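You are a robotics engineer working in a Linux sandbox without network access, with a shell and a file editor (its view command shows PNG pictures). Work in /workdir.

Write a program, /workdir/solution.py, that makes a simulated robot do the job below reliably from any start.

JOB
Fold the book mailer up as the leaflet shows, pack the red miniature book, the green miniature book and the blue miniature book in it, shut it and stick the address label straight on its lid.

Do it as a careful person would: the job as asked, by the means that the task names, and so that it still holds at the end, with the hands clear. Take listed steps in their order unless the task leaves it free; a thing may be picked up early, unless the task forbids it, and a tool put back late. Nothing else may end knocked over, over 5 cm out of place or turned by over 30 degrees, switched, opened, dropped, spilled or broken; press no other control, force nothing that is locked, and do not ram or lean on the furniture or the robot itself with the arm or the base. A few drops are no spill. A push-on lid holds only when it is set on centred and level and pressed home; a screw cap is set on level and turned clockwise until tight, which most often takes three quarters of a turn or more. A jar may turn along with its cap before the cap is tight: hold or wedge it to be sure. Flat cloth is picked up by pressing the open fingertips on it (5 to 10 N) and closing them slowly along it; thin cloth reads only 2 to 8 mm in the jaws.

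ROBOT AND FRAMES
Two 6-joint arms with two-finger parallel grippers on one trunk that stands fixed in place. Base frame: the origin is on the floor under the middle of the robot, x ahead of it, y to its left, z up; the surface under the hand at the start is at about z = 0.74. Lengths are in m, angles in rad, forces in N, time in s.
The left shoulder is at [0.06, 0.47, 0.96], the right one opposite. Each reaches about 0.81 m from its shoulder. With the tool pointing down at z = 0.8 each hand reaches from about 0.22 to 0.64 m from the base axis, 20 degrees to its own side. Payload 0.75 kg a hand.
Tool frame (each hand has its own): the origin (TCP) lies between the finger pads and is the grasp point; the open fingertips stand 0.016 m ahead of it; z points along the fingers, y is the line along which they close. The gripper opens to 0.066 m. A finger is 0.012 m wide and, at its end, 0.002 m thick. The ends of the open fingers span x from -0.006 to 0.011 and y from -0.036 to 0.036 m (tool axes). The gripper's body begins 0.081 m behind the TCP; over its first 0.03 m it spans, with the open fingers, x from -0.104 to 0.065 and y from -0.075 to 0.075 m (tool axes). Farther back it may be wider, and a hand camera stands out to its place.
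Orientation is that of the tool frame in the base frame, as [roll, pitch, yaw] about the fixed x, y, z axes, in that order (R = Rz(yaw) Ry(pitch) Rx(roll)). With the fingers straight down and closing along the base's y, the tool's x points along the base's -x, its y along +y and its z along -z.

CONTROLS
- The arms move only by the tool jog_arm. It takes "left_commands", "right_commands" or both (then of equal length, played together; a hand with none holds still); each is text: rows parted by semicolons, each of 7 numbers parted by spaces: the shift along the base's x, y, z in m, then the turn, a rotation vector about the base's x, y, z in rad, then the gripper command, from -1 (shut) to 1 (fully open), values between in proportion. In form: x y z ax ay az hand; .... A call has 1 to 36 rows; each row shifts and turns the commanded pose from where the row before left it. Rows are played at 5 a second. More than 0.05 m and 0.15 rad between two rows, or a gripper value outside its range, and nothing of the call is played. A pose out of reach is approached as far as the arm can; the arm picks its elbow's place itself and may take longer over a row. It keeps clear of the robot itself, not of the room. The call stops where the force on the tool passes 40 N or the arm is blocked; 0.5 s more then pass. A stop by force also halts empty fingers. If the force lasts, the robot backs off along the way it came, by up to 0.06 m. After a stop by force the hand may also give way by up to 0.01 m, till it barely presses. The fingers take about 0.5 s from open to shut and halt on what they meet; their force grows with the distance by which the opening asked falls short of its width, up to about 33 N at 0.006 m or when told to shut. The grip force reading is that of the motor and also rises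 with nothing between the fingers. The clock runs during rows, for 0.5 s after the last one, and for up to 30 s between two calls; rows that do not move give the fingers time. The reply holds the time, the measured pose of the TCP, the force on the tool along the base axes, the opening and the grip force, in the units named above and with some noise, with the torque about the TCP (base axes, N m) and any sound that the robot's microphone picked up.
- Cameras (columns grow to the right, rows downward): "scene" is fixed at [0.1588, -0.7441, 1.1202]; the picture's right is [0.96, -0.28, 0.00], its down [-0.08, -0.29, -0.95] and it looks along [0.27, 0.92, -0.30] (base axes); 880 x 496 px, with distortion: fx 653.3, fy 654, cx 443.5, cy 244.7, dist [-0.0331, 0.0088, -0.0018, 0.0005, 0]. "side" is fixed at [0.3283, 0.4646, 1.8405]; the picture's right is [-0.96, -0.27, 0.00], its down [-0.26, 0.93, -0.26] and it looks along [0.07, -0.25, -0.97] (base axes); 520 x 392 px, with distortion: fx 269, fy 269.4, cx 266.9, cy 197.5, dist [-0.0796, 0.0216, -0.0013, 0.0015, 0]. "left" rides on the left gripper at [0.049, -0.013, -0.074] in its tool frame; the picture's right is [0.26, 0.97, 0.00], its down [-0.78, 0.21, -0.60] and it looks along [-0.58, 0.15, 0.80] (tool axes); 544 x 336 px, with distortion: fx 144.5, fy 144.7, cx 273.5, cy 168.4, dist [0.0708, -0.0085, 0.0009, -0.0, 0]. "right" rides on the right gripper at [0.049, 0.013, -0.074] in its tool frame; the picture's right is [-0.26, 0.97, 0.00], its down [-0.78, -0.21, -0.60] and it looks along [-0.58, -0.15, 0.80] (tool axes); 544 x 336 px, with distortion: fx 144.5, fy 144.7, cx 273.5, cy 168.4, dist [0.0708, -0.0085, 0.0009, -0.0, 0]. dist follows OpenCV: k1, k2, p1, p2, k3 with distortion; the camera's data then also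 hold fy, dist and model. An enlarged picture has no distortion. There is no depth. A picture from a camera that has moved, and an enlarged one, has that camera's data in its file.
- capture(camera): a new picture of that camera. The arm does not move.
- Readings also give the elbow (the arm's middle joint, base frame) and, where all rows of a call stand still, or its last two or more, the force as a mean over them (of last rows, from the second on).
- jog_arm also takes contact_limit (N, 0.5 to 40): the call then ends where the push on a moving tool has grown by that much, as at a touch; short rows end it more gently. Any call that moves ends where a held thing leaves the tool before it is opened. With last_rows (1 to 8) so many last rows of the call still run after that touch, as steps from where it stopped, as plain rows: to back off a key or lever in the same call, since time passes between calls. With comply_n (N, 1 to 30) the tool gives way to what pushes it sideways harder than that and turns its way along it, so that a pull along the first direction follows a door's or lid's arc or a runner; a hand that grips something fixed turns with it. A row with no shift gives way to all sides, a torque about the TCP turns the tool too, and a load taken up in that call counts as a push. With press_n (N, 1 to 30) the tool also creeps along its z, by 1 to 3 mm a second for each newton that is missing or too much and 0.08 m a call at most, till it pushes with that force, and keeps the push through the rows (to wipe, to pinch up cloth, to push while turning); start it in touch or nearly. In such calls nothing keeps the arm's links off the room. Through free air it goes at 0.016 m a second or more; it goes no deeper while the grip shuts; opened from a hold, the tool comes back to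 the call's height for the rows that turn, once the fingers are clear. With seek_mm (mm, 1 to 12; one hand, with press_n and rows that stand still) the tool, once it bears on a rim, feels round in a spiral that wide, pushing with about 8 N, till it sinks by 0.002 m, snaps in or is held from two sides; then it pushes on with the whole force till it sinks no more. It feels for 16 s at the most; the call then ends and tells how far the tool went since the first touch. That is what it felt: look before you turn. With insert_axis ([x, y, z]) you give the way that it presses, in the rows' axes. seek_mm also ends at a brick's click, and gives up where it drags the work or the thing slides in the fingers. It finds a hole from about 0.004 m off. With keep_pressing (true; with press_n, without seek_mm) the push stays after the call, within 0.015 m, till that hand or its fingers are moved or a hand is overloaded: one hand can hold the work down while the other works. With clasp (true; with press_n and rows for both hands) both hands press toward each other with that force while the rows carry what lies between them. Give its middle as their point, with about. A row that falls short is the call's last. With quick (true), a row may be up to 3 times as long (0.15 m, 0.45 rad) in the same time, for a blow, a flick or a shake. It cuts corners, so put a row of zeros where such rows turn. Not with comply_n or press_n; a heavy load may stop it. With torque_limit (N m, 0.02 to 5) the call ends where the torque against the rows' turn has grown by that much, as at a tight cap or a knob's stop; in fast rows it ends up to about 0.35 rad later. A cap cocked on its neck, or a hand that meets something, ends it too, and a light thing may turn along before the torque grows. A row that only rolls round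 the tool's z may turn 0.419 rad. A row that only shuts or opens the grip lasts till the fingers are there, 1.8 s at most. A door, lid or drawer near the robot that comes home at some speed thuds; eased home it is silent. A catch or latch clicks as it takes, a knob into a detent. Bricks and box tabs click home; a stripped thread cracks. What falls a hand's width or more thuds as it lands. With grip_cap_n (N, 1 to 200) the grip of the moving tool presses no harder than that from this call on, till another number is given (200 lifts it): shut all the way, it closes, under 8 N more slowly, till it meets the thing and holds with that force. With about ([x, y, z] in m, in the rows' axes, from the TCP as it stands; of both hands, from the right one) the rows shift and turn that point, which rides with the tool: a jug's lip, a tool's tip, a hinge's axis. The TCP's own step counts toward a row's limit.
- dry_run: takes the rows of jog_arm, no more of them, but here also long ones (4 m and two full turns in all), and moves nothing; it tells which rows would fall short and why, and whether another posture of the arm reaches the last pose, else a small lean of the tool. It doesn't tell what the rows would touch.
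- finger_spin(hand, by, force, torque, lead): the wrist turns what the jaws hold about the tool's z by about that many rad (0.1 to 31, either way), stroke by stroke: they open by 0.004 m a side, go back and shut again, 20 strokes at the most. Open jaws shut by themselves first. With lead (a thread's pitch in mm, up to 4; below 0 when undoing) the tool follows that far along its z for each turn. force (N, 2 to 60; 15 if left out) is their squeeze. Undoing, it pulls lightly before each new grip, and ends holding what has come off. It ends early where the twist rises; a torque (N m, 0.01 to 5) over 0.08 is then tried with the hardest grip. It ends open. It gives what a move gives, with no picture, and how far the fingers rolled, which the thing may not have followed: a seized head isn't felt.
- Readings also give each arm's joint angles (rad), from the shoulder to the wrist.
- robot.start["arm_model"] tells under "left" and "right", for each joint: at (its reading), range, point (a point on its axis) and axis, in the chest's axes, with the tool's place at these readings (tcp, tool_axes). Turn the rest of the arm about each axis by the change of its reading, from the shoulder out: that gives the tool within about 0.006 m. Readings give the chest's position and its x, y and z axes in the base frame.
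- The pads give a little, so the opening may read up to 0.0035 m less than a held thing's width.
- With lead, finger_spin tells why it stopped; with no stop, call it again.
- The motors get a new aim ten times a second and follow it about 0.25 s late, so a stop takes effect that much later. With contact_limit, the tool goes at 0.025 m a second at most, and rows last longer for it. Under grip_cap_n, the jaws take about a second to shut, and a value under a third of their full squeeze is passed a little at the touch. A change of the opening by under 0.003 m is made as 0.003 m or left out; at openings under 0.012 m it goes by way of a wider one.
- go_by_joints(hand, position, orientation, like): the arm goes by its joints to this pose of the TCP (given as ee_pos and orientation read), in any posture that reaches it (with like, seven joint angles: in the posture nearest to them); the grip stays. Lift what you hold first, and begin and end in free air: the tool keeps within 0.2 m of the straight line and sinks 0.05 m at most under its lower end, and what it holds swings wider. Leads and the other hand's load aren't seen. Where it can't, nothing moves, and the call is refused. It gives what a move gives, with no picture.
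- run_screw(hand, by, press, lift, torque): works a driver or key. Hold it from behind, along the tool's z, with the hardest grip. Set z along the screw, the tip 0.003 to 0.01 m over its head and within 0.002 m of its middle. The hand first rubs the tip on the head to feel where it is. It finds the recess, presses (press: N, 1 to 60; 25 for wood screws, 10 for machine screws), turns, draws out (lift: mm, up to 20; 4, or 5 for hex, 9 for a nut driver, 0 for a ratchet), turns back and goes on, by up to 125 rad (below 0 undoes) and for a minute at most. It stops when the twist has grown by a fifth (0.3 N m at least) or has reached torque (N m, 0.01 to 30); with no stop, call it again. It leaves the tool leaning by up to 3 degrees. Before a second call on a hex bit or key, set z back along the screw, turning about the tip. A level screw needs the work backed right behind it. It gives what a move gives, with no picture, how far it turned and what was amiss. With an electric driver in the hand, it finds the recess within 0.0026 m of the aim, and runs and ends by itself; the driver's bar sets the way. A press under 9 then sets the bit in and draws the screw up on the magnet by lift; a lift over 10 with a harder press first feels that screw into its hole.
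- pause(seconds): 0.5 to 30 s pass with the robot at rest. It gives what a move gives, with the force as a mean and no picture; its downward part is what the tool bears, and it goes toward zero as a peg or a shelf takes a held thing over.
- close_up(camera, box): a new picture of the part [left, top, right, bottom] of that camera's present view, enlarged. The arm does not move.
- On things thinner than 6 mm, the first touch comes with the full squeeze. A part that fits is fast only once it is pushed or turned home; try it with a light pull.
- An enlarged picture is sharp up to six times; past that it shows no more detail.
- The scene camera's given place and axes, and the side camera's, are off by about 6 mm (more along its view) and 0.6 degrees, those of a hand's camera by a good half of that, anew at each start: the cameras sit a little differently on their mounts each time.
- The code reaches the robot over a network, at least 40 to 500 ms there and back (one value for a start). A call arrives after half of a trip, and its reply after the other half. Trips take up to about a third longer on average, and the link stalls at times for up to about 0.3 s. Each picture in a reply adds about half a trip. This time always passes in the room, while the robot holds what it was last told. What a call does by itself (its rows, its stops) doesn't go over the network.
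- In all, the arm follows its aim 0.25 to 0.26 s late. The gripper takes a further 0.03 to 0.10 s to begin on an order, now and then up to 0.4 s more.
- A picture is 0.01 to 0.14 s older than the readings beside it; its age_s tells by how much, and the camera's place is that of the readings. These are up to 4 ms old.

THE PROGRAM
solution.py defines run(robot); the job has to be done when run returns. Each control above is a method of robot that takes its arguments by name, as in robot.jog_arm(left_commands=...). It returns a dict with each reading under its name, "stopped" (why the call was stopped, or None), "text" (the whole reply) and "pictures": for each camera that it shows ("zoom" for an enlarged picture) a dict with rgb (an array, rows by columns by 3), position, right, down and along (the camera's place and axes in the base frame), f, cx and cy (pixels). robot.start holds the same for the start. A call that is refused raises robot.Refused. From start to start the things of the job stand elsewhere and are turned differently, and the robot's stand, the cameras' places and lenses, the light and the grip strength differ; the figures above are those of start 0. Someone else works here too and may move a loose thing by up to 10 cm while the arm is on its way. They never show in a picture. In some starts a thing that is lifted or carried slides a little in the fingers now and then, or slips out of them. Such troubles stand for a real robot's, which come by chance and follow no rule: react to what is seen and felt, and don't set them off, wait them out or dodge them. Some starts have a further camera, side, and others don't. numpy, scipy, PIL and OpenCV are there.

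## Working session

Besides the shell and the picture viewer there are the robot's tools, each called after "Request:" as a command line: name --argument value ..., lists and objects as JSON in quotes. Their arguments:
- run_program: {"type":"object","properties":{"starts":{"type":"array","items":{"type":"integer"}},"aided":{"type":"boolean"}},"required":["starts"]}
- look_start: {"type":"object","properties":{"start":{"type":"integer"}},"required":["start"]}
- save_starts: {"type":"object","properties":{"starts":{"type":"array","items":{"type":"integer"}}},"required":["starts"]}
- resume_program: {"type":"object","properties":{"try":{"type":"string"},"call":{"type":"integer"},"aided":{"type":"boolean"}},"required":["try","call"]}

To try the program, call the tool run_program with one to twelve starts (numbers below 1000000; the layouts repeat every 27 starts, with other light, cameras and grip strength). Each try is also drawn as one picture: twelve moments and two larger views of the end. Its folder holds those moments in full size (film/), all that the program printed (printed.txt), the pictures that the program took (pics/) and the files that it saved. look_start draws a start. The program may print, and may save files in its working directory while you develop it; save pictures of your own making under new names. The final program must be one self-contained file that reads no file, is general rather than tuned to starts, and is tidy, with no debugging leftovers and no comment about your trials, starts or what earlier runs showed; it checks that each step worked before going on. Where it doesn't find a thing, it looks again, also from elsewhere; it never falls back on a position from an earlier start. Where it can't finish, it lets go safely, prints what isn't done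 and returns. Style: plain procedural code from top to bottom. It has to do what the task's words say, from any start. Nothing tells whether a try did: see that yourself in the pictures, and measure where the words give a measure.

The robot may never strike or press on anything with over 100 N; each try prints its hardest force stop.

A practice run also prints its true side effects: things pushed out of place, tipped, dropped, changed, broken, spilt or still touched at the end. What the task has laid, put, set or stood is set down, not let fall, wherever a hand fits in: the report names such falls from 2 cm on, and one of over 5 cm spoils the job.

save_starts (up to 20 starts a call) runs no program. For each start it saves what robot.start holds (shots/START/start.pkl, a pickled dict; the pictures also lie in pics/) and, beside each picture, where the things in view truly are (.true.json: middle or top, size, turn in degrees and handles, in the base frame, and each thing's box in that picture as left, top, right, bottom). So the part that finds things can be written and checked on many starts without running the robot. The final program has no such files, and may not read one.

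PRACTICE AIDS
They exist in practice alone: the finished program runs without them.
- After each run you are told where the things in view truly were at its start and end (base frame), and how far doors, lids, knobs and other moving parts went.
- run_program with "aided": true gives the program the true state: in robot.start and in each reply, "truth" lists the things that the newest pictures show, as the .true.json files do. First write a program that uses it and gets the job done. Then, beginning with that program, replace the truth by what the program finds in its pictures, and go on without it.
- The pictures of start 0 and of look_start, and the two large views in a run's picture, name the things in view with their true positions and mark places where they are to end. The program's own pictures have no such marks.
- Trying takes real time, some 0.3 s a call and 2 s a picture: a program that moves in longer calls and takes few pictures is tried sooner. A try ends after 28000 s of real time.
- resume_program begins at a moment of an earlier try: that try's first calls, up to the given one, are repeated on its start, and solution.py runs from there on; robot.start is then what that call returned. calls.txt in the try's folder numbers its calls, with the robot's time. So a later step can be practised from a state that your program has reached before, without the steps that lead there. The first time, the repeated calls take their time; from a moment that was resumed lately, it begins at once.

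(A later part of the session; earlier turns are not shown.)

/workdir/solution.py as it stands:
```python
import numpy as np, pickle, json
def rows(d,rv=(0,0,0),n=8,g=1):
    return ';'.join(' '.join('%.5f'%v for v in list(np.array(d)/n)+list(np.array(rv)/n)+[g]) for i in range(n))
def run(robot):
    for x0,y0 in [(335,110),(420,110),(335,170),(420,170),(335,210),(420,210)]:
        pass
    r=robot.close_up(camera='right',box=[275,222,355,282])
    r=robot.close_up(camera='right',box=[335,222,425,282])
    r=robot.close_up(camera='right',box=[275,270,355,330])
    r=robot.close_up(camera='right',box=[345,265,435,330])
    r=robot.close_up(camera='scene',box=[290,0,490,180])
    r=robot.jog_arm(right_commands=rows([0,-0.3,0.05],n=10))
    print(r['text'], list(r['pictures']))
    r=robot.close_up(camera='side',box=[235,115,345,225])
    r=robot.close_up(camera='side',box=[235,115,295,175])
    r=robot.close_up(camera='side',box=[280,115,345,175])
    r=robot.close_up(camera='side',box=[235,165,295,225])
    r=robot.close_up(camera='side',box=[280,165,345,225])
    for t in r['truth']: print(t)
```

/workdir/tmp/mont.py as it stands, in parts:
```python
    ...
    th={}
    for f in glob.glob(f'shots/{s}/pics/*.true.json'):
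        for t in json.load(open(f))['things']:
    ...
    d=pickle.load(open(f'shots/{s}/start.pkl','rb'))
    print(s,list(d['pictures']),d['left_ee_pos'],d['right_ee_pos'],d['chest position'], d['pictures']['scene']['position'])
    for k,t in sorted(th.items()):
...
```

View /workdir/tmp/a.png

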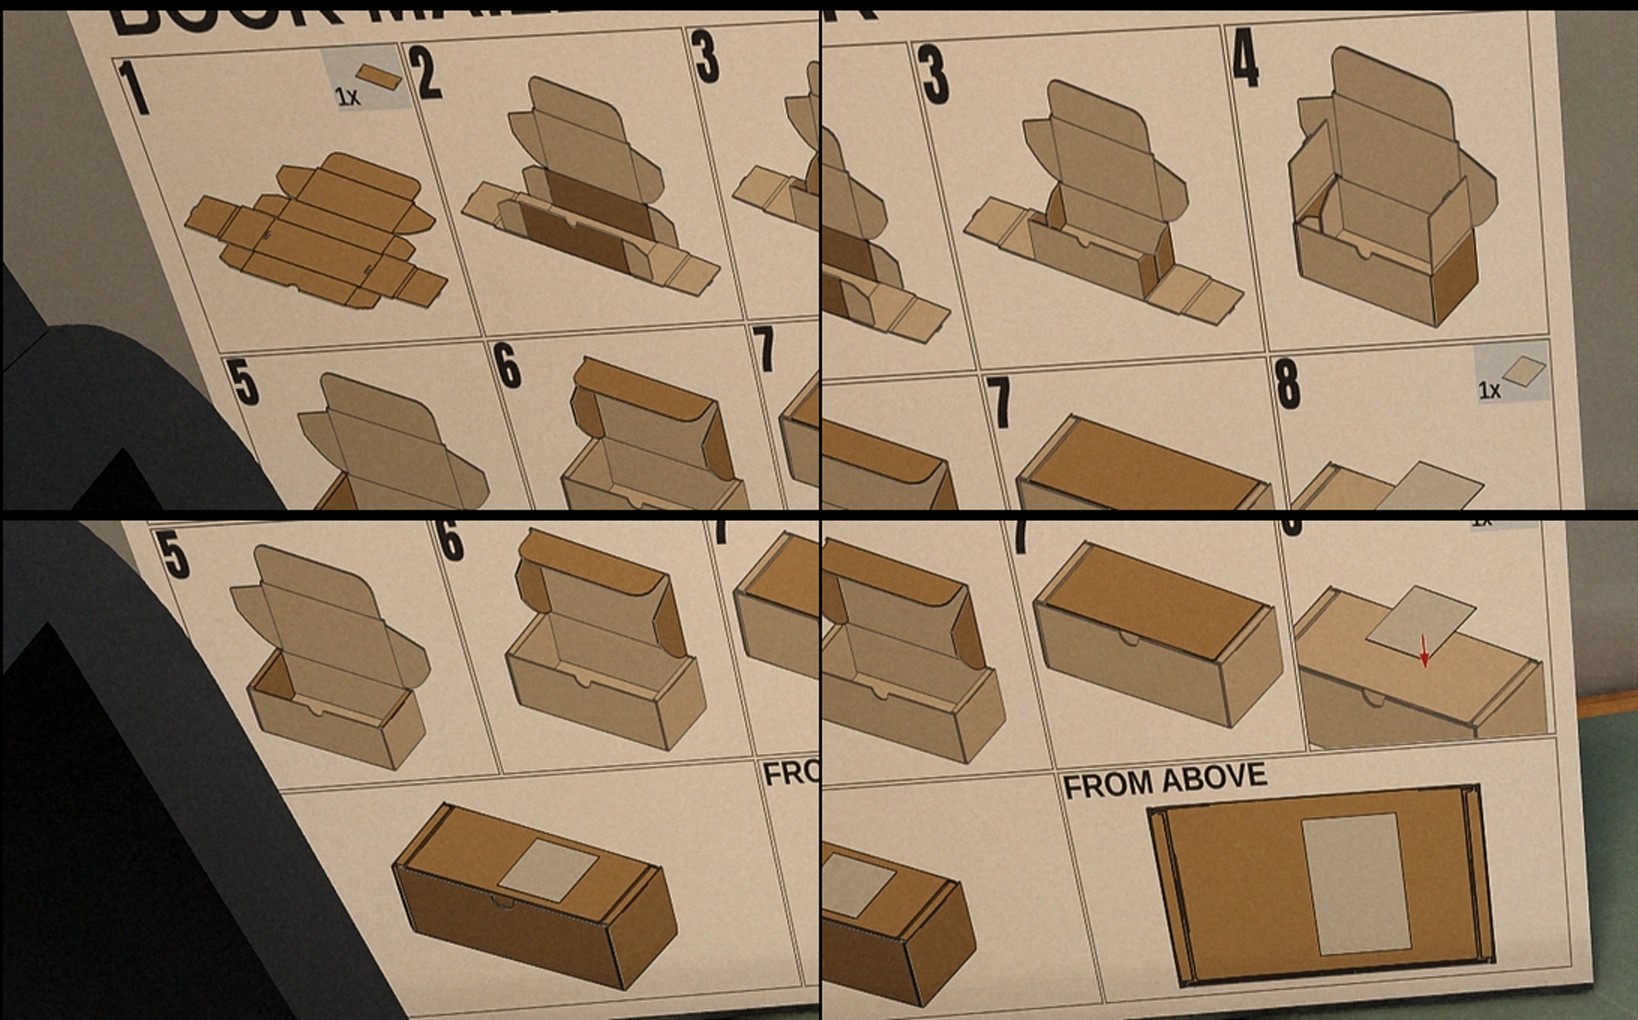

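View /workdir/runs/004_start0/pics/005_zoom.png

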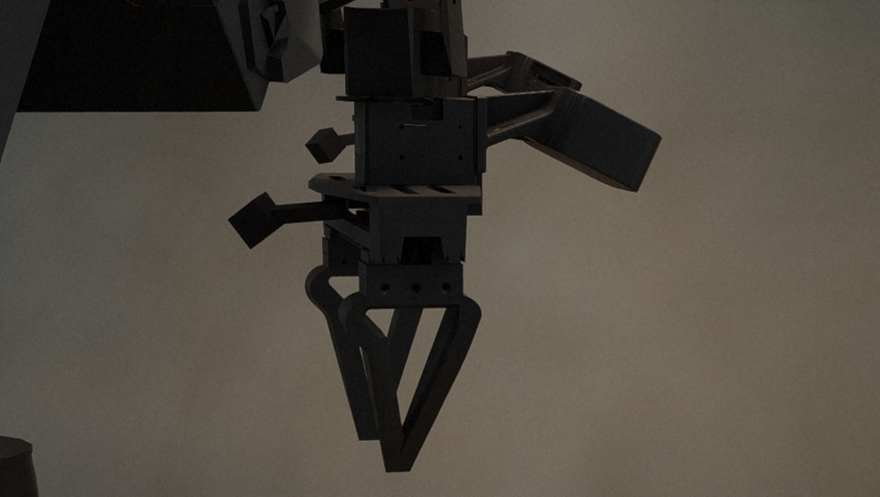

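```bash
cd /workdir; cat > tmp/geo.py <<'E'
import cv2, numpy as np, json, glob, pickle, ast
from collections import defaultdict
acc=defaultdict(list)
def add(things):
    m=[t for t in things if t['name']=='book mailer']
    if not m: return
    m=m[0]
    a=np.radians(m['yaw']); R=np.array([[np.cos(a),np.sin(a)],[-np.sin(a),np.cos(a)]])
    c=np.array(m['centre'][:2])
    for t in things:
        if 'moves' in t:
            acc[t['name']].append(np.r_[R@(np.array(t['centre'][:2])-c),R@(np.array(t['pivot'][:2])-c),R@np.array(t['axis'][:2])/1000, R@(np.array(t['handles'][0][:2])-c) if 'handles' in t else [0,0],t['pivot'][2]])
for s in range(27):
    for f in glob.glob(f'shots/{s}/pics/*.true.json'):
        add(json.load(open(f))['things'])
add([ast.literal_eval(l) for l in open('runs/004_start0/printed.txt') if l.startswith("{'name")])
np.set_printoptions(precision=1,suppress=True,linewidth=200)
for k,v in sorted(acc.items()): print(k.ljust(32),len(v),np.mean(v,0)*1000)
# rectify
def proj(j,P):
    d=P-np.array(j['position']); x=d@np.array(j['right']); y=d@np.array(j['down']); z=d@np.array(j['along'])
    return j['f']*x/z+j['cx'], j['f']*y/z+j['cy']
a=np.radians(-117); ex=np.array([np.cos(a),np.sin(a),0]); ey=np.array([-np.sin(a),np.cos(a),0])
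u,v=np.meshgrid(np.arange(-250,250,1/3),np.arange(300,-150,-1/3))
P=np.array([0.327,0.038,0.743])+u[...,None]/1000*ex+v[...,None]/1000*ey
out=np.zeros(u.shape+(3,)); w=np.zeros(u.shape)
for n in (8,9,10,11):
    j=json.load(open(f'runs/004_start0/pics/{n:03d}_zoom.json')); im=cv2.imread(f'runs/004_start0/pics/{n:03d}_zoom.png')
    x,y=proj(j,P); r=cv2.remap(im,x.astype('f4'),y.astype('f4'),cv2.INTER_CUBIC)
    m=(x>1)&(y>1)&(x<im.shape[1]-2)&(y<im.shape[0]-2)
    out+=r*m[...,None]; w+=m
out=(out/np.maximum(w,1)[...,None]).astype('u1')
cv2.imwrite('tmp/rect_raw.png',out)
for g in range(-250,250,50):
    cv2.line(out,(3*(g+250),0),(3*(g+250),20),(255,255,255)); cv2.putText(out,str(g),(3*(g+250),35),0,.5,(255,255,255))
for g in range(-150,300,50):
    cv2.line(out,(0,3*(300-g)),(20,3*(300-g)),(255,255,255)); cv2.putText(out,str(g),(22,3*(300-g)),0,.5,(255,255,255))
cv2.imwrite('tmp/a.png',out)
E
python3 tmp/geo.py
```

```text
book mailer back wall            100 [ -0.2  83.2  -0.1  51.6   1.    0.    0.    0.  741. ]
book mailer front wall           100 [ -0.  -82.7  -0.1 -51.4  -1.   -0.    0.    0.  741. ]
book mailer left back ear        28 [-122.6   81.5  -99.9   83.7   -0.     1.  -139.4   77.7  741. ]
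book mailer left front ear       53 [-122.2  -81.9  -99.7  -84.1   -0.     1.  -139.3  -78.   741. ]
book mailer left inner wall      65 [-203.9    0.5 -173.     0.2    0.     1.  -227.4    0.4  741. ]
book mailer left lid wing        12 [-115.7  164.1  -92.1  162.7   -0.     1.  -138.5  173.8  741. ]
book mailer left outer wall      48 [-135.1   -0.3 -103.3   -0.3   -0.     1.     0.     0.   741. ]
book mailer left wall top        29 [-169.8   -0.1 -166.5   -0.1   -0.     1.     0.     0.   741. ]
book mailer lid                  40 [  0.1 164.5  -0.  114.6   1.   -0.    0.    0.  741. ]
book mailer right back ear       101 [122.5  81.7  99.8  83.9   0.   -1.  139.3  77.9 741. ]
book mailer right front ear      108 [122.5 -81.3  99.9 -83.6   0.   -1.  139.4 -77.6 741. ]
book mailer right inner wall     89 [203.9   0.4 173.2   0.3   0.   -1.  227.1   0.3 741. ]
book mailer right lid wing       53 [115.2 164.4  92.  162.9  -0.   -1.  138.  174.2 741. ]
book mailer right outer wall     109 [135.    0.1 103.2   0.1   0.   -1.    0.    0.  741. ]
book mailer right wall top       101 [169.8   0.1 166.3   0.2   0.   -1.    0.    0.  741. ]
```

View /workdir/tmp/a.png

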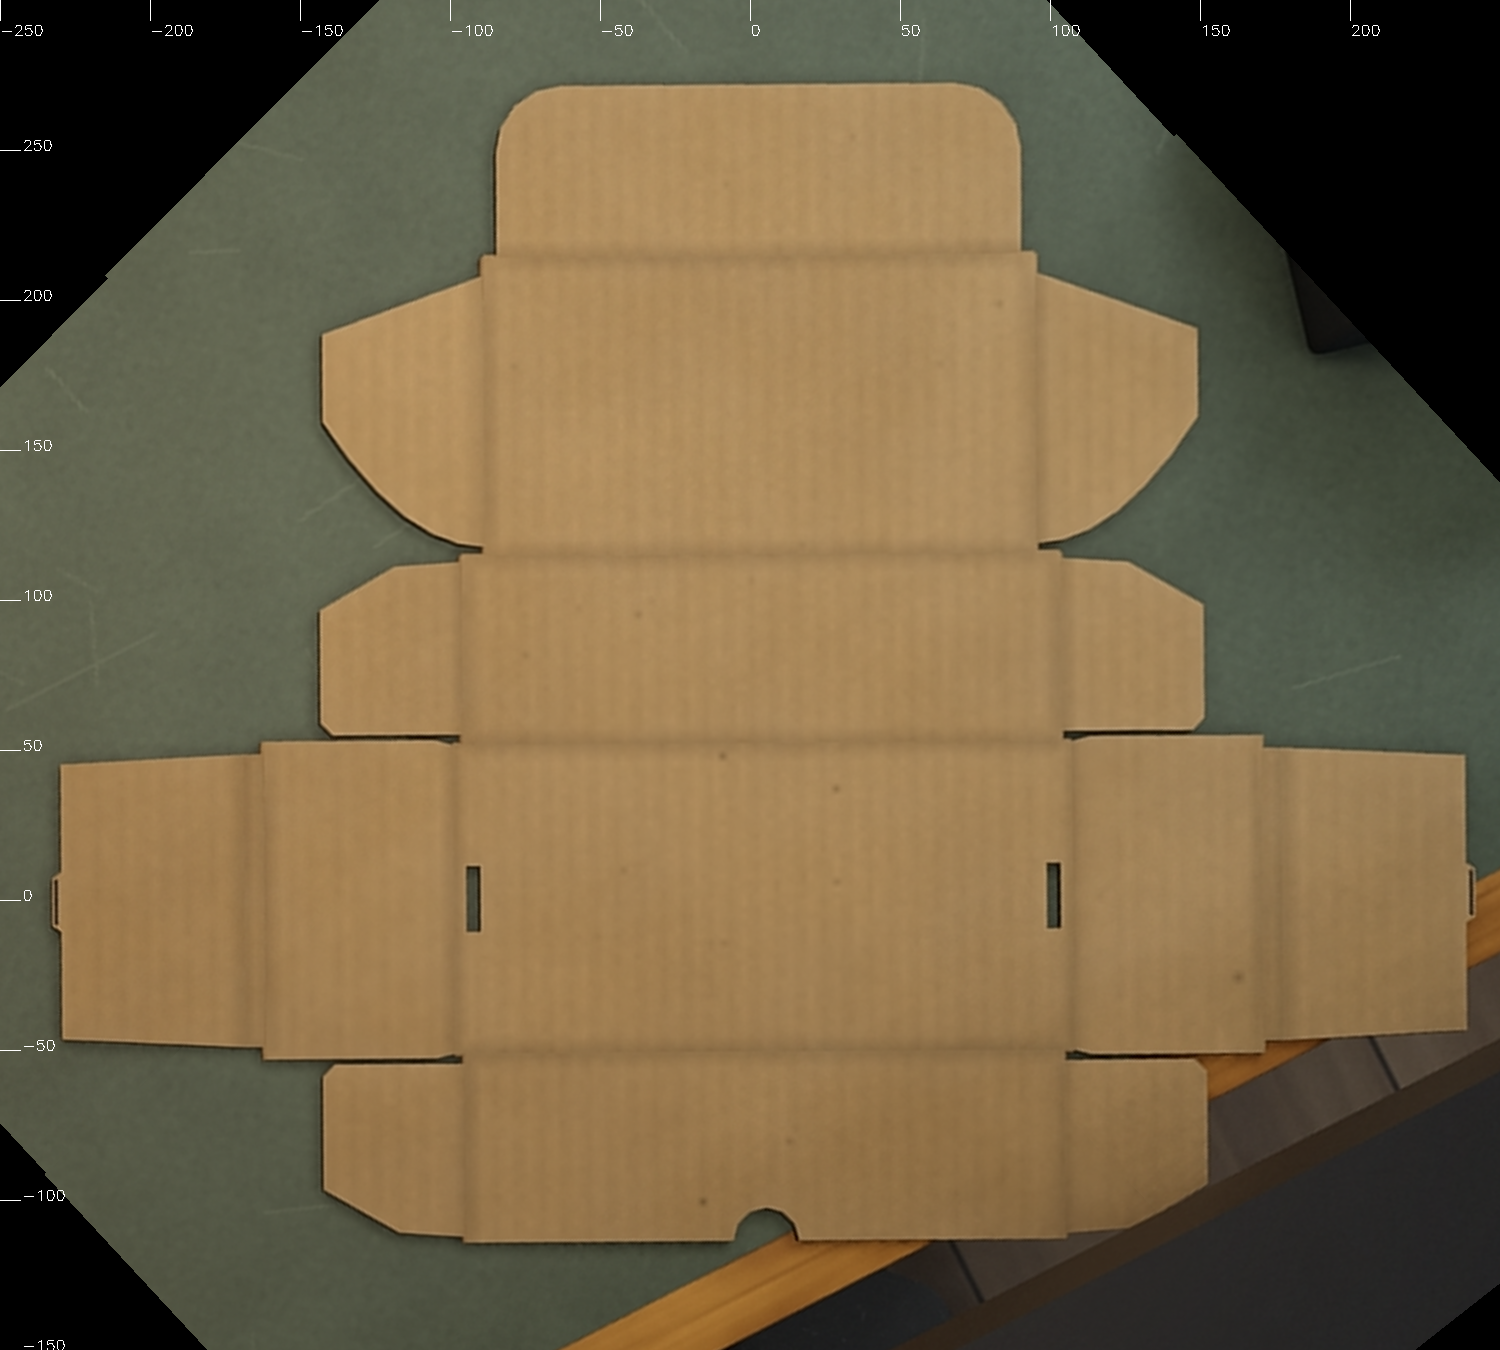

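```bash
cd /workdir; python3 -c "import mujoco; print(mujoco.__version__)"; python3 -c "import numba" 2>&1 | tail -1; which gcc g++ cc
mkdir -p dev; cat > dev/base0.py <<'E'
import numpy as np, pickle
from scipy.spatial.transform import Rotation as Rot
def rpy(o): return Rot.from_euler('xyz',o).as_matrix()
LOG=[]
CMD={}; GRIP={'left':1,'right':1}
def strip(r): return {k:v for k,v in r.items() if k not in('pictures',)}
def init(robot):
    for h in ('left','right'):
        CMD[h]=[np.array(robot.start[h+'_ee_pos']),rpy(robot.start[h+'_orientation'])]
    LOG.append((None,strip(robot.start)))
def go(robot,h,p=None,R=None,g=None,n=None,wait=0,**kw):
    p0,R0=CMD[h]
    p=p0 if p is None else np.array(p,float); R=R0 if R is None else R
    if g is not None: GRIP[h]=g
    rv=Rot.from_matrix(R@R0.T).as_rotvec(); d=p-p0
    n=n or max(1,int(np.ceil(max(np.linalg.norm(d)/0.03,np.linalg.norm(rv)/0.12))))
    rows=[list(d/n)+list(rv/n)+[GRIP[h]]]*n+[[0]*6+[GRIP[h]]]*wait
    r=robot.jog_arm(**{h+'_commands':';'.join(' '.join('%.6f'%v for v in x) for x in rows)},**kw)
    CMD[h]=[p,R]
    LOG.append(({k:(v[0].copy(),v[1].copy()) for k,v in CMD.items()},strip(r)))
    return r
DOWN=np.diag([-1.,1,-1])
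def tool(az,tilt,roll=0):
    return Rot.from_euler('z',az,degrees=True).as_matrix()@Rot.from_euler('y',-tilt,degrees=True).as_matrix()@DOWN@Rot.from_euler('z',roll,degrees=True).as_matrix()
E
cat dev/base0.py - > solution.py <<'E'
import time
def run(robot):
    np.set_printoptions(precision=1,suppress=True,linewidth=200)
    init(robot)
    def show(r,h):
        print(r['clock'],'cmd',CMD[h][0]*1000,'err',(np.array(r[h+'_ee_pos'])-CMD[h][0])*1000,np.degrees(Rot.from_matrix(rpy(r[h+'_orientation'])@CMD[h][1].T).as_rotvec()),'F',r[h+'_wrist_force'],r['stopped'])
    h='right'
    show(go(robot,h,[0.32,-0.1,0.85],tool(55,20)),h)
    for ax in range(3):
        for s in [1]*6+[-1]*12+[1]*6:
            d=np.zeros(3); d[ax]=0.002*s
            show(go(robot,h,CMD[h][0]+d),h)
    for p,R in [([0.32,-0.1,0.85],tool(55,20)),([0.30,-0.05,0.85],tool(55,40)),([0.30,-0.05,0.85],tool(55,40,90)),([0.30,-0.1,0.85],tool(55,0,90)),([0.30,-0.1,0.85],tool(55,10,0)),([0.30,-0.1,0.85],tool(55,10,-90))]:
        show(go(robot,h,p,R),h)
        r=robot.capture(camera=h)
    show(go(robot,h,[0.32,-0.17,0.85],tool(55,10)),h)
    show(go(robot,h,[0.36,-0.02,0.80],tool(55,25),g=-1),h)
    for i in range(20):
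        show(go(robot,h,CMD[h][0]+[0,0,-0.004]),h)
    r=robot.close_up(camera='scene',box=[330,220,530,400])
    r=robot.capture(camera=h)
    print(r['text'])
    pickle.dump(LOG,open('log.pkl','wb'))
E
```

```text
3.10.0
ModuleNotFoundError: No module named 'numba'
which: no gcc in (/usr/local/sbin:/usr/local/bin:/usr/sbin:/usr/bin:/sbin:/bin)
which: no g++ in (/usr/local/sbin:/usr/local/bin:/usr/sbin:/usr/bin:/sbin:/bin)
which: no cc in (/usr/local/sbin:/usr/local/bin:/usr/sbin:/usr/bin:/sbin:/bin)
```

Request:
run_program --starts '[0]'

```text
start 0: the program ran to its end; ended at 104 s after 109 calls; force stops 1, the hardest at 40 N; side effects: parcel back is still touched; picture: runs/005_start0/film.png
truly, at the start (base frame, m): book mailer middle [0.327, 0.038, 0.741], turned -117.0 degrees; miniature book middle [0.472, 0.386, 0.76], turned 3.0 degrees; book mailer inside top [0.33, 0.036, 0.743], turned -117.0 degrees; miniature book middle [0.462, 0.494, 0.76], turned 6.0 degrees; miniature book middle [0.452, 0.601, 0.76], turned 9.0 degrees; address label middle [0.397, -0.266, 0.815], turned -104.0 degrees; book mailer front wall middle [0.253, 0.075, 0.741], turned to 0.0 degrees (shut 90.0, open 0.0); book mailer right front ear middle [0.199, -0.035, 0.741], turned to -0.0 degrees (shut 90.0, open 0.0); book mailer right outer wall middle [0.266, -0.083, 0.741], turned to -0.0 degrees (shut 90.0, open 0.0); book mailer back wall middle [0.401, 0.001, 0.741], turned to -0.0 degrees (shut 90.0, open 0.0); book mailer right wall top middle [0.25, -0.114, 0.741], turned to -0.0 degrees (shut 90.0, open 0.0); book board middle [0.462, 0.494, 0.746], turned 6.0 degrees; book mailer right back ear middle [0.344, -0.108, 0.741],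 turned to 0.0 degrees (shut 90.0, open 0.0); book mailer left front ear middle [0.309, 0.184, 0.741], turned to -0.0 degrees (shut 90.0, open 0.0); book mailer left outer wall middle [0.387, 0.159, 0.741], turned to -0.0 degrees (shut 90.0, open 0.0); book mailer right inner wall middle [0.235, -0.144, 0.741], turned to -0.0 degrees (shut 90.0, open 0.0)
truly, at the end (base frame, m): book mailer middle [0.334, 0.049, 0.742], turned -117.0 degrees; miniature book middle [0.472, 0.386, 0.76], turned 3.0 degrees; book mailer inside top [0.337, 0.047, 0.743], turned -117.0 degrees; miniature book middle [0.462, 0.494, 0.76], turned 6.0 degrees; miniature book middle [0.452, 0.601, 0.76], turned 9.0 degrees; address label middle [0.397, -0.266, 0.815], turned -104.0 degrees; book mailer back wall middle [0.408, 0.011, 0.741], turned to 0.0 degrees (shut 90.0, open 0.0); book mailer right back ear middle [0.352, -0.097, 0.742], turned to 0.0 degrees (shut 90.0, open 0.0); book mailer right outer wall middle [0.273, -0.072, 0.742], turned to 0.0 degrees (shut 90.0, open 0.0); book mailer lid middle [0.481, -0.025, 0.742], turned to 0.0 degrees (shut 90.0, open 0.0); book mailer right lid wing middle [0.429, -0.128, 0.742], turned to 0.0 degrees (shut 90.0, open 0.0); book mailer right wall top middle [0.258, -0.103, 0.742], turned to -0.0 degrees (shut 90.0, open 0.0); book mailer front wall middle [0.26, 0.086, 0.742], turned to -0.0 degrees (shut 90.0, open 0.0); book mailer right front ear middle [0.206, -0.024, 0.742], turned to 0.0 degrees (shut 90.0, open 0.0); book mailer left back ear middle [0.461, 0.122, 0.742], turned to 0.0 degrees (shut 90.0, open 0.0); book mailer right inner wall middle [0.243, -0.134, 0.742], turned to -0.0 degrees (shut 90.0, open 0.0)
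truly, parts that move: book mailer front wall turns from 90 (shut) to 0 (open) degrees: 0 at the start, 0 to 0 on the way, -0 at the end; book mailer right front ear turns from 90 (shut) to 0 (open) degrees: -0 at the start, -0 to -0 on the way, 0 at the end; book mailer right outer wall turns from 90 (shut) to 0 (open) degrees: -0 at the start, -0 to -0 on the way, 0 at the end; book mailer back wall turns from 90 (shut) to 0 (open) degrees: -0 at the start, -0 to -0 on the way, 0 at the end; book mailer right wall top turns from 90 (shut) to 0 (open) degrees: -0 at the start, -0 to -0 on the way, -0 at the end; book mailer right back ear turns from 90 (shut) to 0 (open) degrees: 0 at the start, 0 to 0 on the way, 0 at the end; book mailer left front ear turns from 90 (shut) to 0 (open) degrees: -0 at the start, -0 to -0 on the way, -0 at the end; book mailer left outer wall turns from 90 (shut) to 0 (open) degrees: -0 at the start, -0 to -0 on the way, -0 at the end
-50. 850.] err [ 0.4 -2.9  6.2] [0.5 1.2 0.1] F [1.0, 3.8, 0.2] None
70.9 cmd [300. -50. 850.] err [-2.2 -1.2  7.2] [ 0.3 -0.7 -0.5] F [0.0, -1.1, 0.0] None
73.2 cmd [ 300. -100.  850.] err [-4.9 -2.   4.8] [-0.1 -1.2  0.3] F [-6.7, -10.9, 0.0] None
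76.9 cmd [ 300. -100.  850.] err [-2.9 -2.4 -0.9] [-0.4  1.7  0.1] F [4.9, 9.0, -3.9] None
80.6 cmd [ 300. -100.  850.] err [-1.9 -4.7  4.1] [-1.8  2.  -0.3] F [-1.2, -2.4, 0.3] None
84.2 cmd [ 320. -170.  850.] err [-5.2  0.2  2.2] [0.1 1.6 0.6] F [7.2, 9.2, -3.7] None
86.1 cmd [360. -20. 800.] err [-4.8 -4.3  5.5] [0.1 1.6 0.8] F [-5.5, -9.4, 3.9] None
87.0 cmd [360. -20. 796.] err [-3.9 -3.1  5.2] [0.2 1.5 0.8] F [-5.3, -7.4, 4.1] None
87.8 cmd [360. -20. 792.] err [-3.2 -2.1  6.7] [0.4 1.3 0.8] F [-2.4, -4.0, 3.8] None
88.7 cmd [360. -20. 788.] err [-2.8 -1.4  8. ] [0.6 1.2 0.9] F [-1.1, -1.2, 4.2] None
89.5 cmd [360. -20. 784.] err [-2.3 -1.4  8.8] [0.6 1.2 1. ] F [-1.1, -0.2, 4.7] None
90.4 cmd [360. -20. 780.] err [-2.6 -1.2  7.9] [0.6 1.2 1. ] F [-1.5, -1.0, 4.5] None
91.2 cmd [360. -20. 776.] err [-2.4 -1.3  8.5] [0.7 1.1 1. ] F [-1.3, 0.3, 3.7] None
92.1 cmd [360. -20. 772.] err [-2.1 -1.3  9.4] [0.7 1.1 1. ] F [0.7, 0.7, 3.3] None
93.0 cmd [360. -20. 768.] err [-1.7 -1.  10.2] [0.8 1.  0.9] F [1.9, 2.8, 4.5] None
93.8 cmd [360. -20. 764.] err [-2.1 -1.3  8.8] [0.7 1.1 0.9] F [1.0, 1.0, 4.1] None
94.7 cmd [360. -20. 760.] err [-2.1 -1.2  8.9] [0.7 1.1 0.8] F [1.6, 2.1, 4.0] None
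95.6 cmd [360. -20. 756.] err [-2.3 -1.4  9.5] [0.8 1.  0.8] F [0.5, 2.6, 4.3] None
96.4 cmd [360. -20. 752.] err [-2.4 -1.8  8.1] [0.7 1.1 0.8] F [0.0, 1.5, 4.5] None
97.3 cmd [360. -20. 748.] err [-2.3 -1.5  9.9] [0.8 1.  0.8] F [-0.3, 1.1, 7.2] None
98.2 cmd [360. -20. 744.] err [-1.9 -0.9 13.5] [1.1 0.8 0.8] F [-2.7, -3.3, 9.8] None
99.0 cmd [360. -20. 740.] err [-0.8  0.8 17.5] [1.6 0.5 0.8] F [-6.0, -7.7, 17.8] None
99.9 cmd [360. -20. 736.] err [ 0.1  2.2 21.2] [1.9 0.3 0.9] F [-8.6, -12.1, 22.4] None
100.7 cmd [360. -20. 732.] err [ 1.2  3.8 25. ] [2.3 0.1 0.9] F [-10.5, -14.5, 25.0] None
101.6 cmd [360. -20. 728.] err [ 2.2  5.  29. ] [ 2.7 -0.2  0.8] F [-10.6, -14.2, 28.9] None
102.4 cmd [360. -20. 724.] err [ 2.9  6.6 33.1] [ 3.1 -0.5  0.8] F [-10.0, -15.0, 29.7] None
103.6 cmd [360. -20. 720.] err [ 4.7  8.  37.3] [ 3.5 -0.9  0.8] F [1.2, -0.1, -1.0] stopped in row 1 (right hand): the force on the tool passed its limit at 40 N (the readings are from after the stop); the commanded pose is now the measured one
taken
```

```bash
cd /workdir; d=$(ls -d runs/*|tail -1); ls $d; cut -c1-150 $d/printed.txt | head -105
```

```text
calls.txt
film
film.png
log.pkl
pics
printed.txt
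solution.py
2.4 cmd [ 320. -100.  850.] err [-3.9 -2.9  0. ] [-0.4  1.5  0.3] F [7.0, 10.5, -3.2] None
3.3 cmd [ 322. -100.  850.] err [-6.2 -3.1 -0.2] [-0.3  1.5  0.4] F [2.7, 5.7, -4.2] None
4.1 cmd [ 324. -100.  850.] err [-7.  -3.9  0.3] [-0.3  1.4  0.4] F [-0.3, -1.0, -4.7] None
5.0 cmd [ 326. -100.  850.] err [-7.7 -4.   0.5] [-0.2  1.4  0.5] F [-3.2, -3.6, -4.7] None
5.9 cmd [ 328. -100.  850.] err [-6.9 -4.6  1.4] [-0.1  1.4  0.5] F [-4.2, -4.6, -3.7] None
6.7 cmd [ 330. -100.  850.] err [-6.8 -3.7  3.1] [0.1 1.2 0.5] F [-4.2, -6.3, -2.0] None
7.7 cmd [ 332. -100.  850.] err [-5.6 -3.2  5.4] [0.4 1.  0.4] F [-7.1, -8.2, -0.3] None
8.6 cmd [ 330. -100.  850.] err [-4.  -3.5  5.3] [0.3 1.4 0.6] F [-3.2, -4.9, -0.8] None
9.4 cmd [ 328. -100.  850.] err [-2.  -3.5  5.3] [0.4 1.4 0.3] F [1.1, 1.1, 1.2] None
10.3 cmd [ 326. -100.  850.] err [-0.6 -2.8  5.3] [0.5 1.4 0.3] F [3.3, 2.5, 2.1] None
11.1 cmd [ 324. -100.  850.] err [-0.5 -1.4  5.1] [0.5 1.4 0.3] F [3.4, 4.4, 1.5] None
12.0 cmd [ 322. -100.  850.] err [-0.3 -1.7  4.1] [0.3 1.5 0.3] F [4.0, 7.6, -1.9] None
12.9 cmd [ 320. -100.  850.] err [-1.1 -2.3  2.6] [0.2 1.6 0.3] F [6.5, 7.8, -1.5] None
13.7 cmd [ 318. -100.  850.] err [-0.9 -2.3  1.2] [0.1 1.7 0.4] F [7.0, 7.4, -1.3] None
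14.6 cmd [ 316. -100.  850.] err [ 0.2 -2.8  0.4] [-0.1  1.7  0.3] F [7.3, 9.5, -2.8] None
15.5 cmd [ 314. -100.  850.] err [-0.6 -3.3 -1.1] [-0.3  1.9  0.3] F [8.0, 10.6, -4.0] None
16.3 cmd [ 312. -100.  850.] err [-1.4 -3.6 -1.1] [-0.3  1.8  0.3] F [7.9, 10.1, -3.7] None
17.2 cmd [ 310. -100.  850.] err [-1.6 -3.3 -1. ] [-0.3  1.8  0.4] F [7.8, 9.8, -4.2] None
18.0 cmd [ 308. -100.  850.] err [-1.8 -2.8 -0.8] [-0.3  1.8  0.3] F [9.0, 10.8, -3.6] None
18.9 cmd [ 310. -100.  850.] err [-3.9 -2.8 -0.8] [-0.3  1.8  0.3] F [3.5, 4.9, -3.7] None
19.8 cmd [ 312. -100.  850.] err [-4.4 -3.8 -0.5] [-0.3  1.7  0.5] F [1.3, 3.3, -3.1] None
20.6 cmd [ 314. -100.  850.] err [-4.9 -4.8 -0.4] [-0.3  1.7  0.5] F [-0.8, -1.4, -3.4] None
21.5 cmd [ 316. -100.  850.] err [-5.1 -5.1  0.1] [-0.2  1.6  0.5] F [-4.6, -4.5, -2.3] None
22.4 cmd [ 318. -100.  850.] err [-5.4 -4.9  0.9] [-0.1  1.6  0.5] F [-4.0, -4.9, -3.5] None
23.2 cmd [ 320. -100.  850.] err [-5.5 -4.   2.6] [0.  1.5 0.5] F [-5.8, -7.5, -1.0] None
24.1 cmd [320. -98. 850.] err [-4.1 -3.7  4.9] [0.3 1.3 0.5] F [-6.0, -9.1, 0.5] None
25.0 cmd [320. -96. 850.] err [-3.3 -4.7  6.5] [0.4 1.3 0.5] F [-7.1, -8.9, -0.1] None
25.8 cmd [320. -94. 850.] err [-2.6 -5.7  5.9] [0.4 1.3 0.5] F [-5.9, -9.0, -0.2] None
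26.7 cmd [320. -92. 850.] err [-1.4 -5.9  6.7] [0.4 1.3 0.3] F [-6.9, -9.1, 0.3] None
27.6 cmd [320. -90. 850.] err [-2.3 -5.7  6.7] [0.4 1.3 0.3] F [-6.0, -10.0, -0.4] None
28.4 cmd [320. -88. 850.] err [-2.  -5.4  6. ] [0.4 1.3 0.3] F [-6.4, -9.0, -0.1] None
29.3 cmd [320. -90. 850.] err [-1.9 -3.3  6.1] [0.5 1.3 0.3] F [-4.8, -5.9, 1.2] None
30.1 cmd [320. -92. 850.] err [-1.9 -1.2  6.1] [0.5 1.3 0.3] F [0.9, 0.9, 2.8] None
31.0 cmd [320. -94. 850.] err [-2.4 -0.1  5.2] [0.4 1.2 0.4] F [3.7, 5.3, 2.0] None
31.8 cmd [320. -96. 850.] err [-3.6 -1.1  2.4] [0.  1.5 0.5] F [5.0, 7.0, -0.7] None
32.7 cmd [320. -98. 850.] err [-4.6 -1.   0.8] [-0.1  1.7  0.6] F [6.4, 9.3, -2.8] None
33.5 cmd [ 320. -100.  850.] err [-3.6 -2.1 -0.1] [-0.4  1.8  0.5] F [6.9, 11.4, -3.3] None
34.4 cmd [ 320. -102.  850.] err [-3.8 -1.7  0.9] [-0.2  1.8  0.6] F [6.7, 10.9, -4.4] None
35.3 cmd [ 320. -104.  850.] err [-4.1 -2.1  0.1] [-0.3  1.8  0.6] F [6.9, 11.3, -4.1] None
36.1 cmd [ 320. -106.  850.] err [-4.4 -1.5 -0.1] [-0.3  1.8  0.6] F [7.6, 11.2, -3.9] None
37.0 cmd [ 320. -108.  850.] err [-3.4 -1.4  0.1] [-0.3  1.8  0.6] F [7.8, 10.9, -4.2] None
37.9 cmd [ 320. -110.  850.] err [-3.9 -1.8 -0.7] [-0.3  1.8  0.6] F [7.3, 10.8, -4.4] None
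38.7 cmd [ 320. -112.  850.] err [-4.2 -1.4 -0.2] [-0.3  1.8  0.6] F [7.8, 11.5, -4.1] None
39.6 cmd [ 320. -110.  850.] err [-4.2 -3.5 -0.1] [-0.2  1.8  0.6] F [3.7, 6.8, -2.7] None
40.4 cmd [ 320. -108.  850.] err [-4.2 -5.4  0. ] [-0.2  1.9  0.5] F [2.0, 1.7, -3.2] None
41.3 cmd [ 320. -106.  850.] err [-4.  -5.9  1.3] [-0.1  1.8  0.2] F [-3.1, -4.2, -4.6] None
42.2 cmd [ 320. -104.  850.] err [-4.  -7.   2.1] [0.  1.7 0.2] F [-3.1, -5.6, -3.0] None
43.0 cmd [ 320. -102.  850.] err [-3.7 -5.5  4.6] [0.4 1.5 0.3] F [-5.7, -8.6, -0.7] None
43.9 cmd [ 320. -100.  850.] err [-4.  -4.8  5.8] [0.4 1.3 0.3] F [-5.1, -9.2, -0.1] None
44.7 cmd [ 320. -100.  852.] err [-3.3 -4.3  4.4] [0.3 1.4 0.3] F [-5.6, -8.9, -0.5] None
45.6 cmd [ 320. -100.  854.] err [-3.5 -4.5  2.6] [0.2 1.5 0.3] F [-4.5, -6.3, -1.9] None
46.5 cmd [ 320. -100.  856.] err [-4.  -4.7  0.7] [0.1 1.7 0.4] F [-3.9, -4.6, -3.2] None
47.3 cmd [ 320. -100.  858.] err [-4.4 -5.4 -1.2] [-0.2  1.8  0.4] F [-2.7, -3.7, -4.7] None
48.2 cmd [ 320. -100.  860.] err [-4.9 -5.9 -3. ] [-0.5  1.9  0.5] F [-1.6, -1.4, -7.1] None
49.0 cmd [ 320. -100.  862.] err [-4.6 -5.4 -4.1] [-0.6  2.   0.6] F [-1.8, -1.1, -6.6] None
49.9 cmd [ 320. -100.  860.] err [-4.5 -5.2 -1.8] [-0.5  1.9  0.6] F [1.3, 0.3, -3.6] None
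50.8 cmd [ 320. -100.  858.] err [-3.8 -4.5  0.7] [-0.3  1.8  0.6] F [2.5, 3.0, -1.6] None
51.6 cmd [ 320. -100.  856.] err [-2.8 -3.4  3.3] [0.1 1.5 0.5] F [2.7, 3.9, 0.7] None
52.5 cmd [ 320. -100.  854.] err [-2.3 -2.8  5.8] [0.3 1.4 0.5] F [1.6, 1.6, 2.0] None
53.4 cmd [ 320. -100.  852.] err [-1.5 -1.9  7.9] [0.6 1.2 0.5] F [1.9, 3.1, 3.5] None
54.2 cmd [ 320. -100.  850.] err [-1.1 -1.4  9.9] [0.9 1.  0.5] F [1.0, 2.5, 4.8] None
55.1 cmd [ 320. -100.  848.] err [-1.5 -1.9  9.6] [0.7 1.2 0.5] F [1.6, 1.5, 3.8] None
55.9 cmd [ 320. -100.  846.] err [-1.4 -1.7 10.3] [0.8 1.1 0.5] F [1.0, 2.1, 4.9] None
56.8 cmd [ 320. -100.  844.] err [-1.  -0.8  9.9] [0.7 1.  0.4] F [0.5, 1.2, 4.5] None
57.7 cmd [ 320. -100.  842.] err [-1.  -0.9 10.3] [0.8 1.1 0.5] F [0.0, 0.4, 4.0] None
58.5 cmd [ 320. -100.  840.] err [-1.  -1.  10.1] [0.8 1.  0.6] F [2.0, 3.1, 4.9] None
59.4 cmd [ 320. -100.  838.] err [-1.  -0.9  9.7] [0.7 1.  0.4] F [1.6, 1.2, 5.0] None
60.2 cmd [ 320. -100.  840.] err [-1.1 -1.   7.5] [0.7 1.  0.4] F [1.4, 0.9, 2.4] None
61.1 cmd [ 320. -100.  842.] err [-1.6 -1.7  5. ] [0.6 1.2 0.5] F [2.3, 4.6, -0.2] None
62.0 cmd [ 320. -100.  844.] err [-2.1 -2.5  2.4] [0.3 1.4 0.5] F [2.4, 3.3, -4.0] None
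62.8 cmd [ 320. -100.  846.] err [-2.8 -3.6  0.1] [0.1 1.5 0.5] F [1.9, 3.3, -4.2] None
63.7 cmd [ 320. -100.  848.] err [-3.7 -4.4 -2. ] [-0.2  1.9  0.4] F [1.7, 1.7, -6.3] None
64.5 cmd [ 320. -100.  850.] err [-4.2 -5.2 -3.9] [-0.5  2.1  0.3] F [1.2, 1.7, -7.4] None
65.4 cmd [ 320. -100.  850.] err [-4.2 -5.1 -3.4] [-0.5  2.1  0.3] F [1.6, 0.7, -8.6] None
67.1 cmd [300. -50. 850.] err [ 0.4 -2.9  6.2] [0.5 1.2 0.1] F [1.0, 3.8, 0.2] None
70.9 cmd [300. -50. 850.] err [-2.2 -1.2  7.2] [ 0.3 -0.7 -0.5] F [0.0, -1.1, 0.0] None
73.2 cmd [ 300. -100.  850.] err [-4.9 -2.   4.8] [-0.1 -1.2  0.3] F [-6.7, -10.9, 0.0] None
76.9 cmd [ 300. -100.  850.] err [-2.9 -2.4 -0.9] [-0.4  1.7  0.1] F [4.9, 9.0, -3.9] None
80.6 cmd [ 300. -100.  850.] err [-1.9 -4.7  4.1] [-1.8  2.  -0.3] F [-1.2, -2.4, 0.3] None
84.2 cmd [ 320. -170.  850.] err [-5.2  0.2  2.2] [0.1 1.6 0.6] F [7.2, 9.2, -3.7] None
86.1 cmd [360. -20. 800.] err [-4.8 -4.3  5.5] [0.1 1.6 0.8] F [-5.5, -9.4, 3.9] None
87.0 cmd [360. -20. 796.] err [-3.9 -3.1  5.2] [0.2 1.5 0.8] F [-5.3, -7.4, 4.1] None
87.8 cmd [360. -20. 792.] err [-3.2 -2.1  6.7] [0.4 1.3 0.8] F [-2.4, -4.0, 3.8] None
88.7 cmd [360. -20. 788.] err [-2.8 -1.4  8. ] [0.6 1.2 0.9] F [-1.1, -1.2, 4.2] None
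89.5 cmd [360. -20. 784.] err [-2.3 -1.4  8.8] [0.6 1.2 1. ] F [-1.1, -0.2, 4.7] None
90.4 cmd [360. -20. 780.] err [-2.6 -1.2  7.9] [0.6 1.2 1. ] F [-1.5, -1.0, 4.5] None
91.2 cmd [360. -20. 776.] err [-2.4 -1.3  8.5] [0.7 1.1 1. ] F [-1.3, 0.3, 3.7] None
92.1 cmd [360. -20. 772.] err [-2.1 -1.3  9.4] [0.7 1.1 1. ] F [0.7, 0.7, 3.3] None
93.0 cmd [360. -20. 768.] err [-1.7 -1.  10.2] [0.8 1.  0.9] F [1.9, 2.8, 4.5] None
93.8 cmd [360. -20. 764.] err [-2.1 -1.3  8.8] [0.7 1.1 0.9] F [1.0, 1.0, 4.1] None
94.7 cmd [360. -20. 760.] err [-2.1 -1.2  8.9] [0.7 1.1 0.8] F [1.6, 2.1, 4.0] None
95.6 cmd [360. -20. 756.] err [-2.3 -1.4  9.5] [0.8 1.  0.8] F [0.5, 2.6, 4.3] None
96.4 cmd [360. -20. 752.] err [-2.4 -1.8  8.1] [0.7 1.1 0.8] F [0.0, 1.5, 4.5] None
97.3 cmd [360. -20. 748.] err [-2.3 -1.5  9.9] [0.8 1.  0.8] F [-0.3, 1.1, 7.2] None
98.2 cmd [360. -20. 744.] err [-1.9 -0.9 13.5] [1.1 0.8 0.8] F [-2.7, -3.3, 9.8] None
99.0 cmd [360. -20. 740.] err [-0.8  0.8 17.5] [1.6 0.5 0.8] F [-6.0, -7.7, 17.8] None
99.9 cmd [360. -20. 736.] err [ 0.1  2.2 21.2] [1.9 0.3 0.9] F [-8.6, -12.1, 22.4] None
100.7 cmd [360. -20. 732.] err [ 1.2  3.8 25. ] [2.3 0.1 0.9] F [-10.5, -14.5, 25.0] None
101.6 cmd [360. -20. 728.] err [ 2.2  5.  29. ] [ 2.7 -0.2  0.8] F [-10.6, -14.2, 28.9] None
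102.4 cmd [360. -20. 724.] err [ 2.9  6.6 33.1] [ 3.1 -0.5  0.8] F [-10.0, -15.0, 29.7] None
103.6 cmd [360. -20. 720.] err [ 4.7  8.  37.3] [ 3.5 -0.9  0.8] F [1.2, -0.1, -1.0] stopped in row 1 (right hand): the force on the tool passed its l
taken
```

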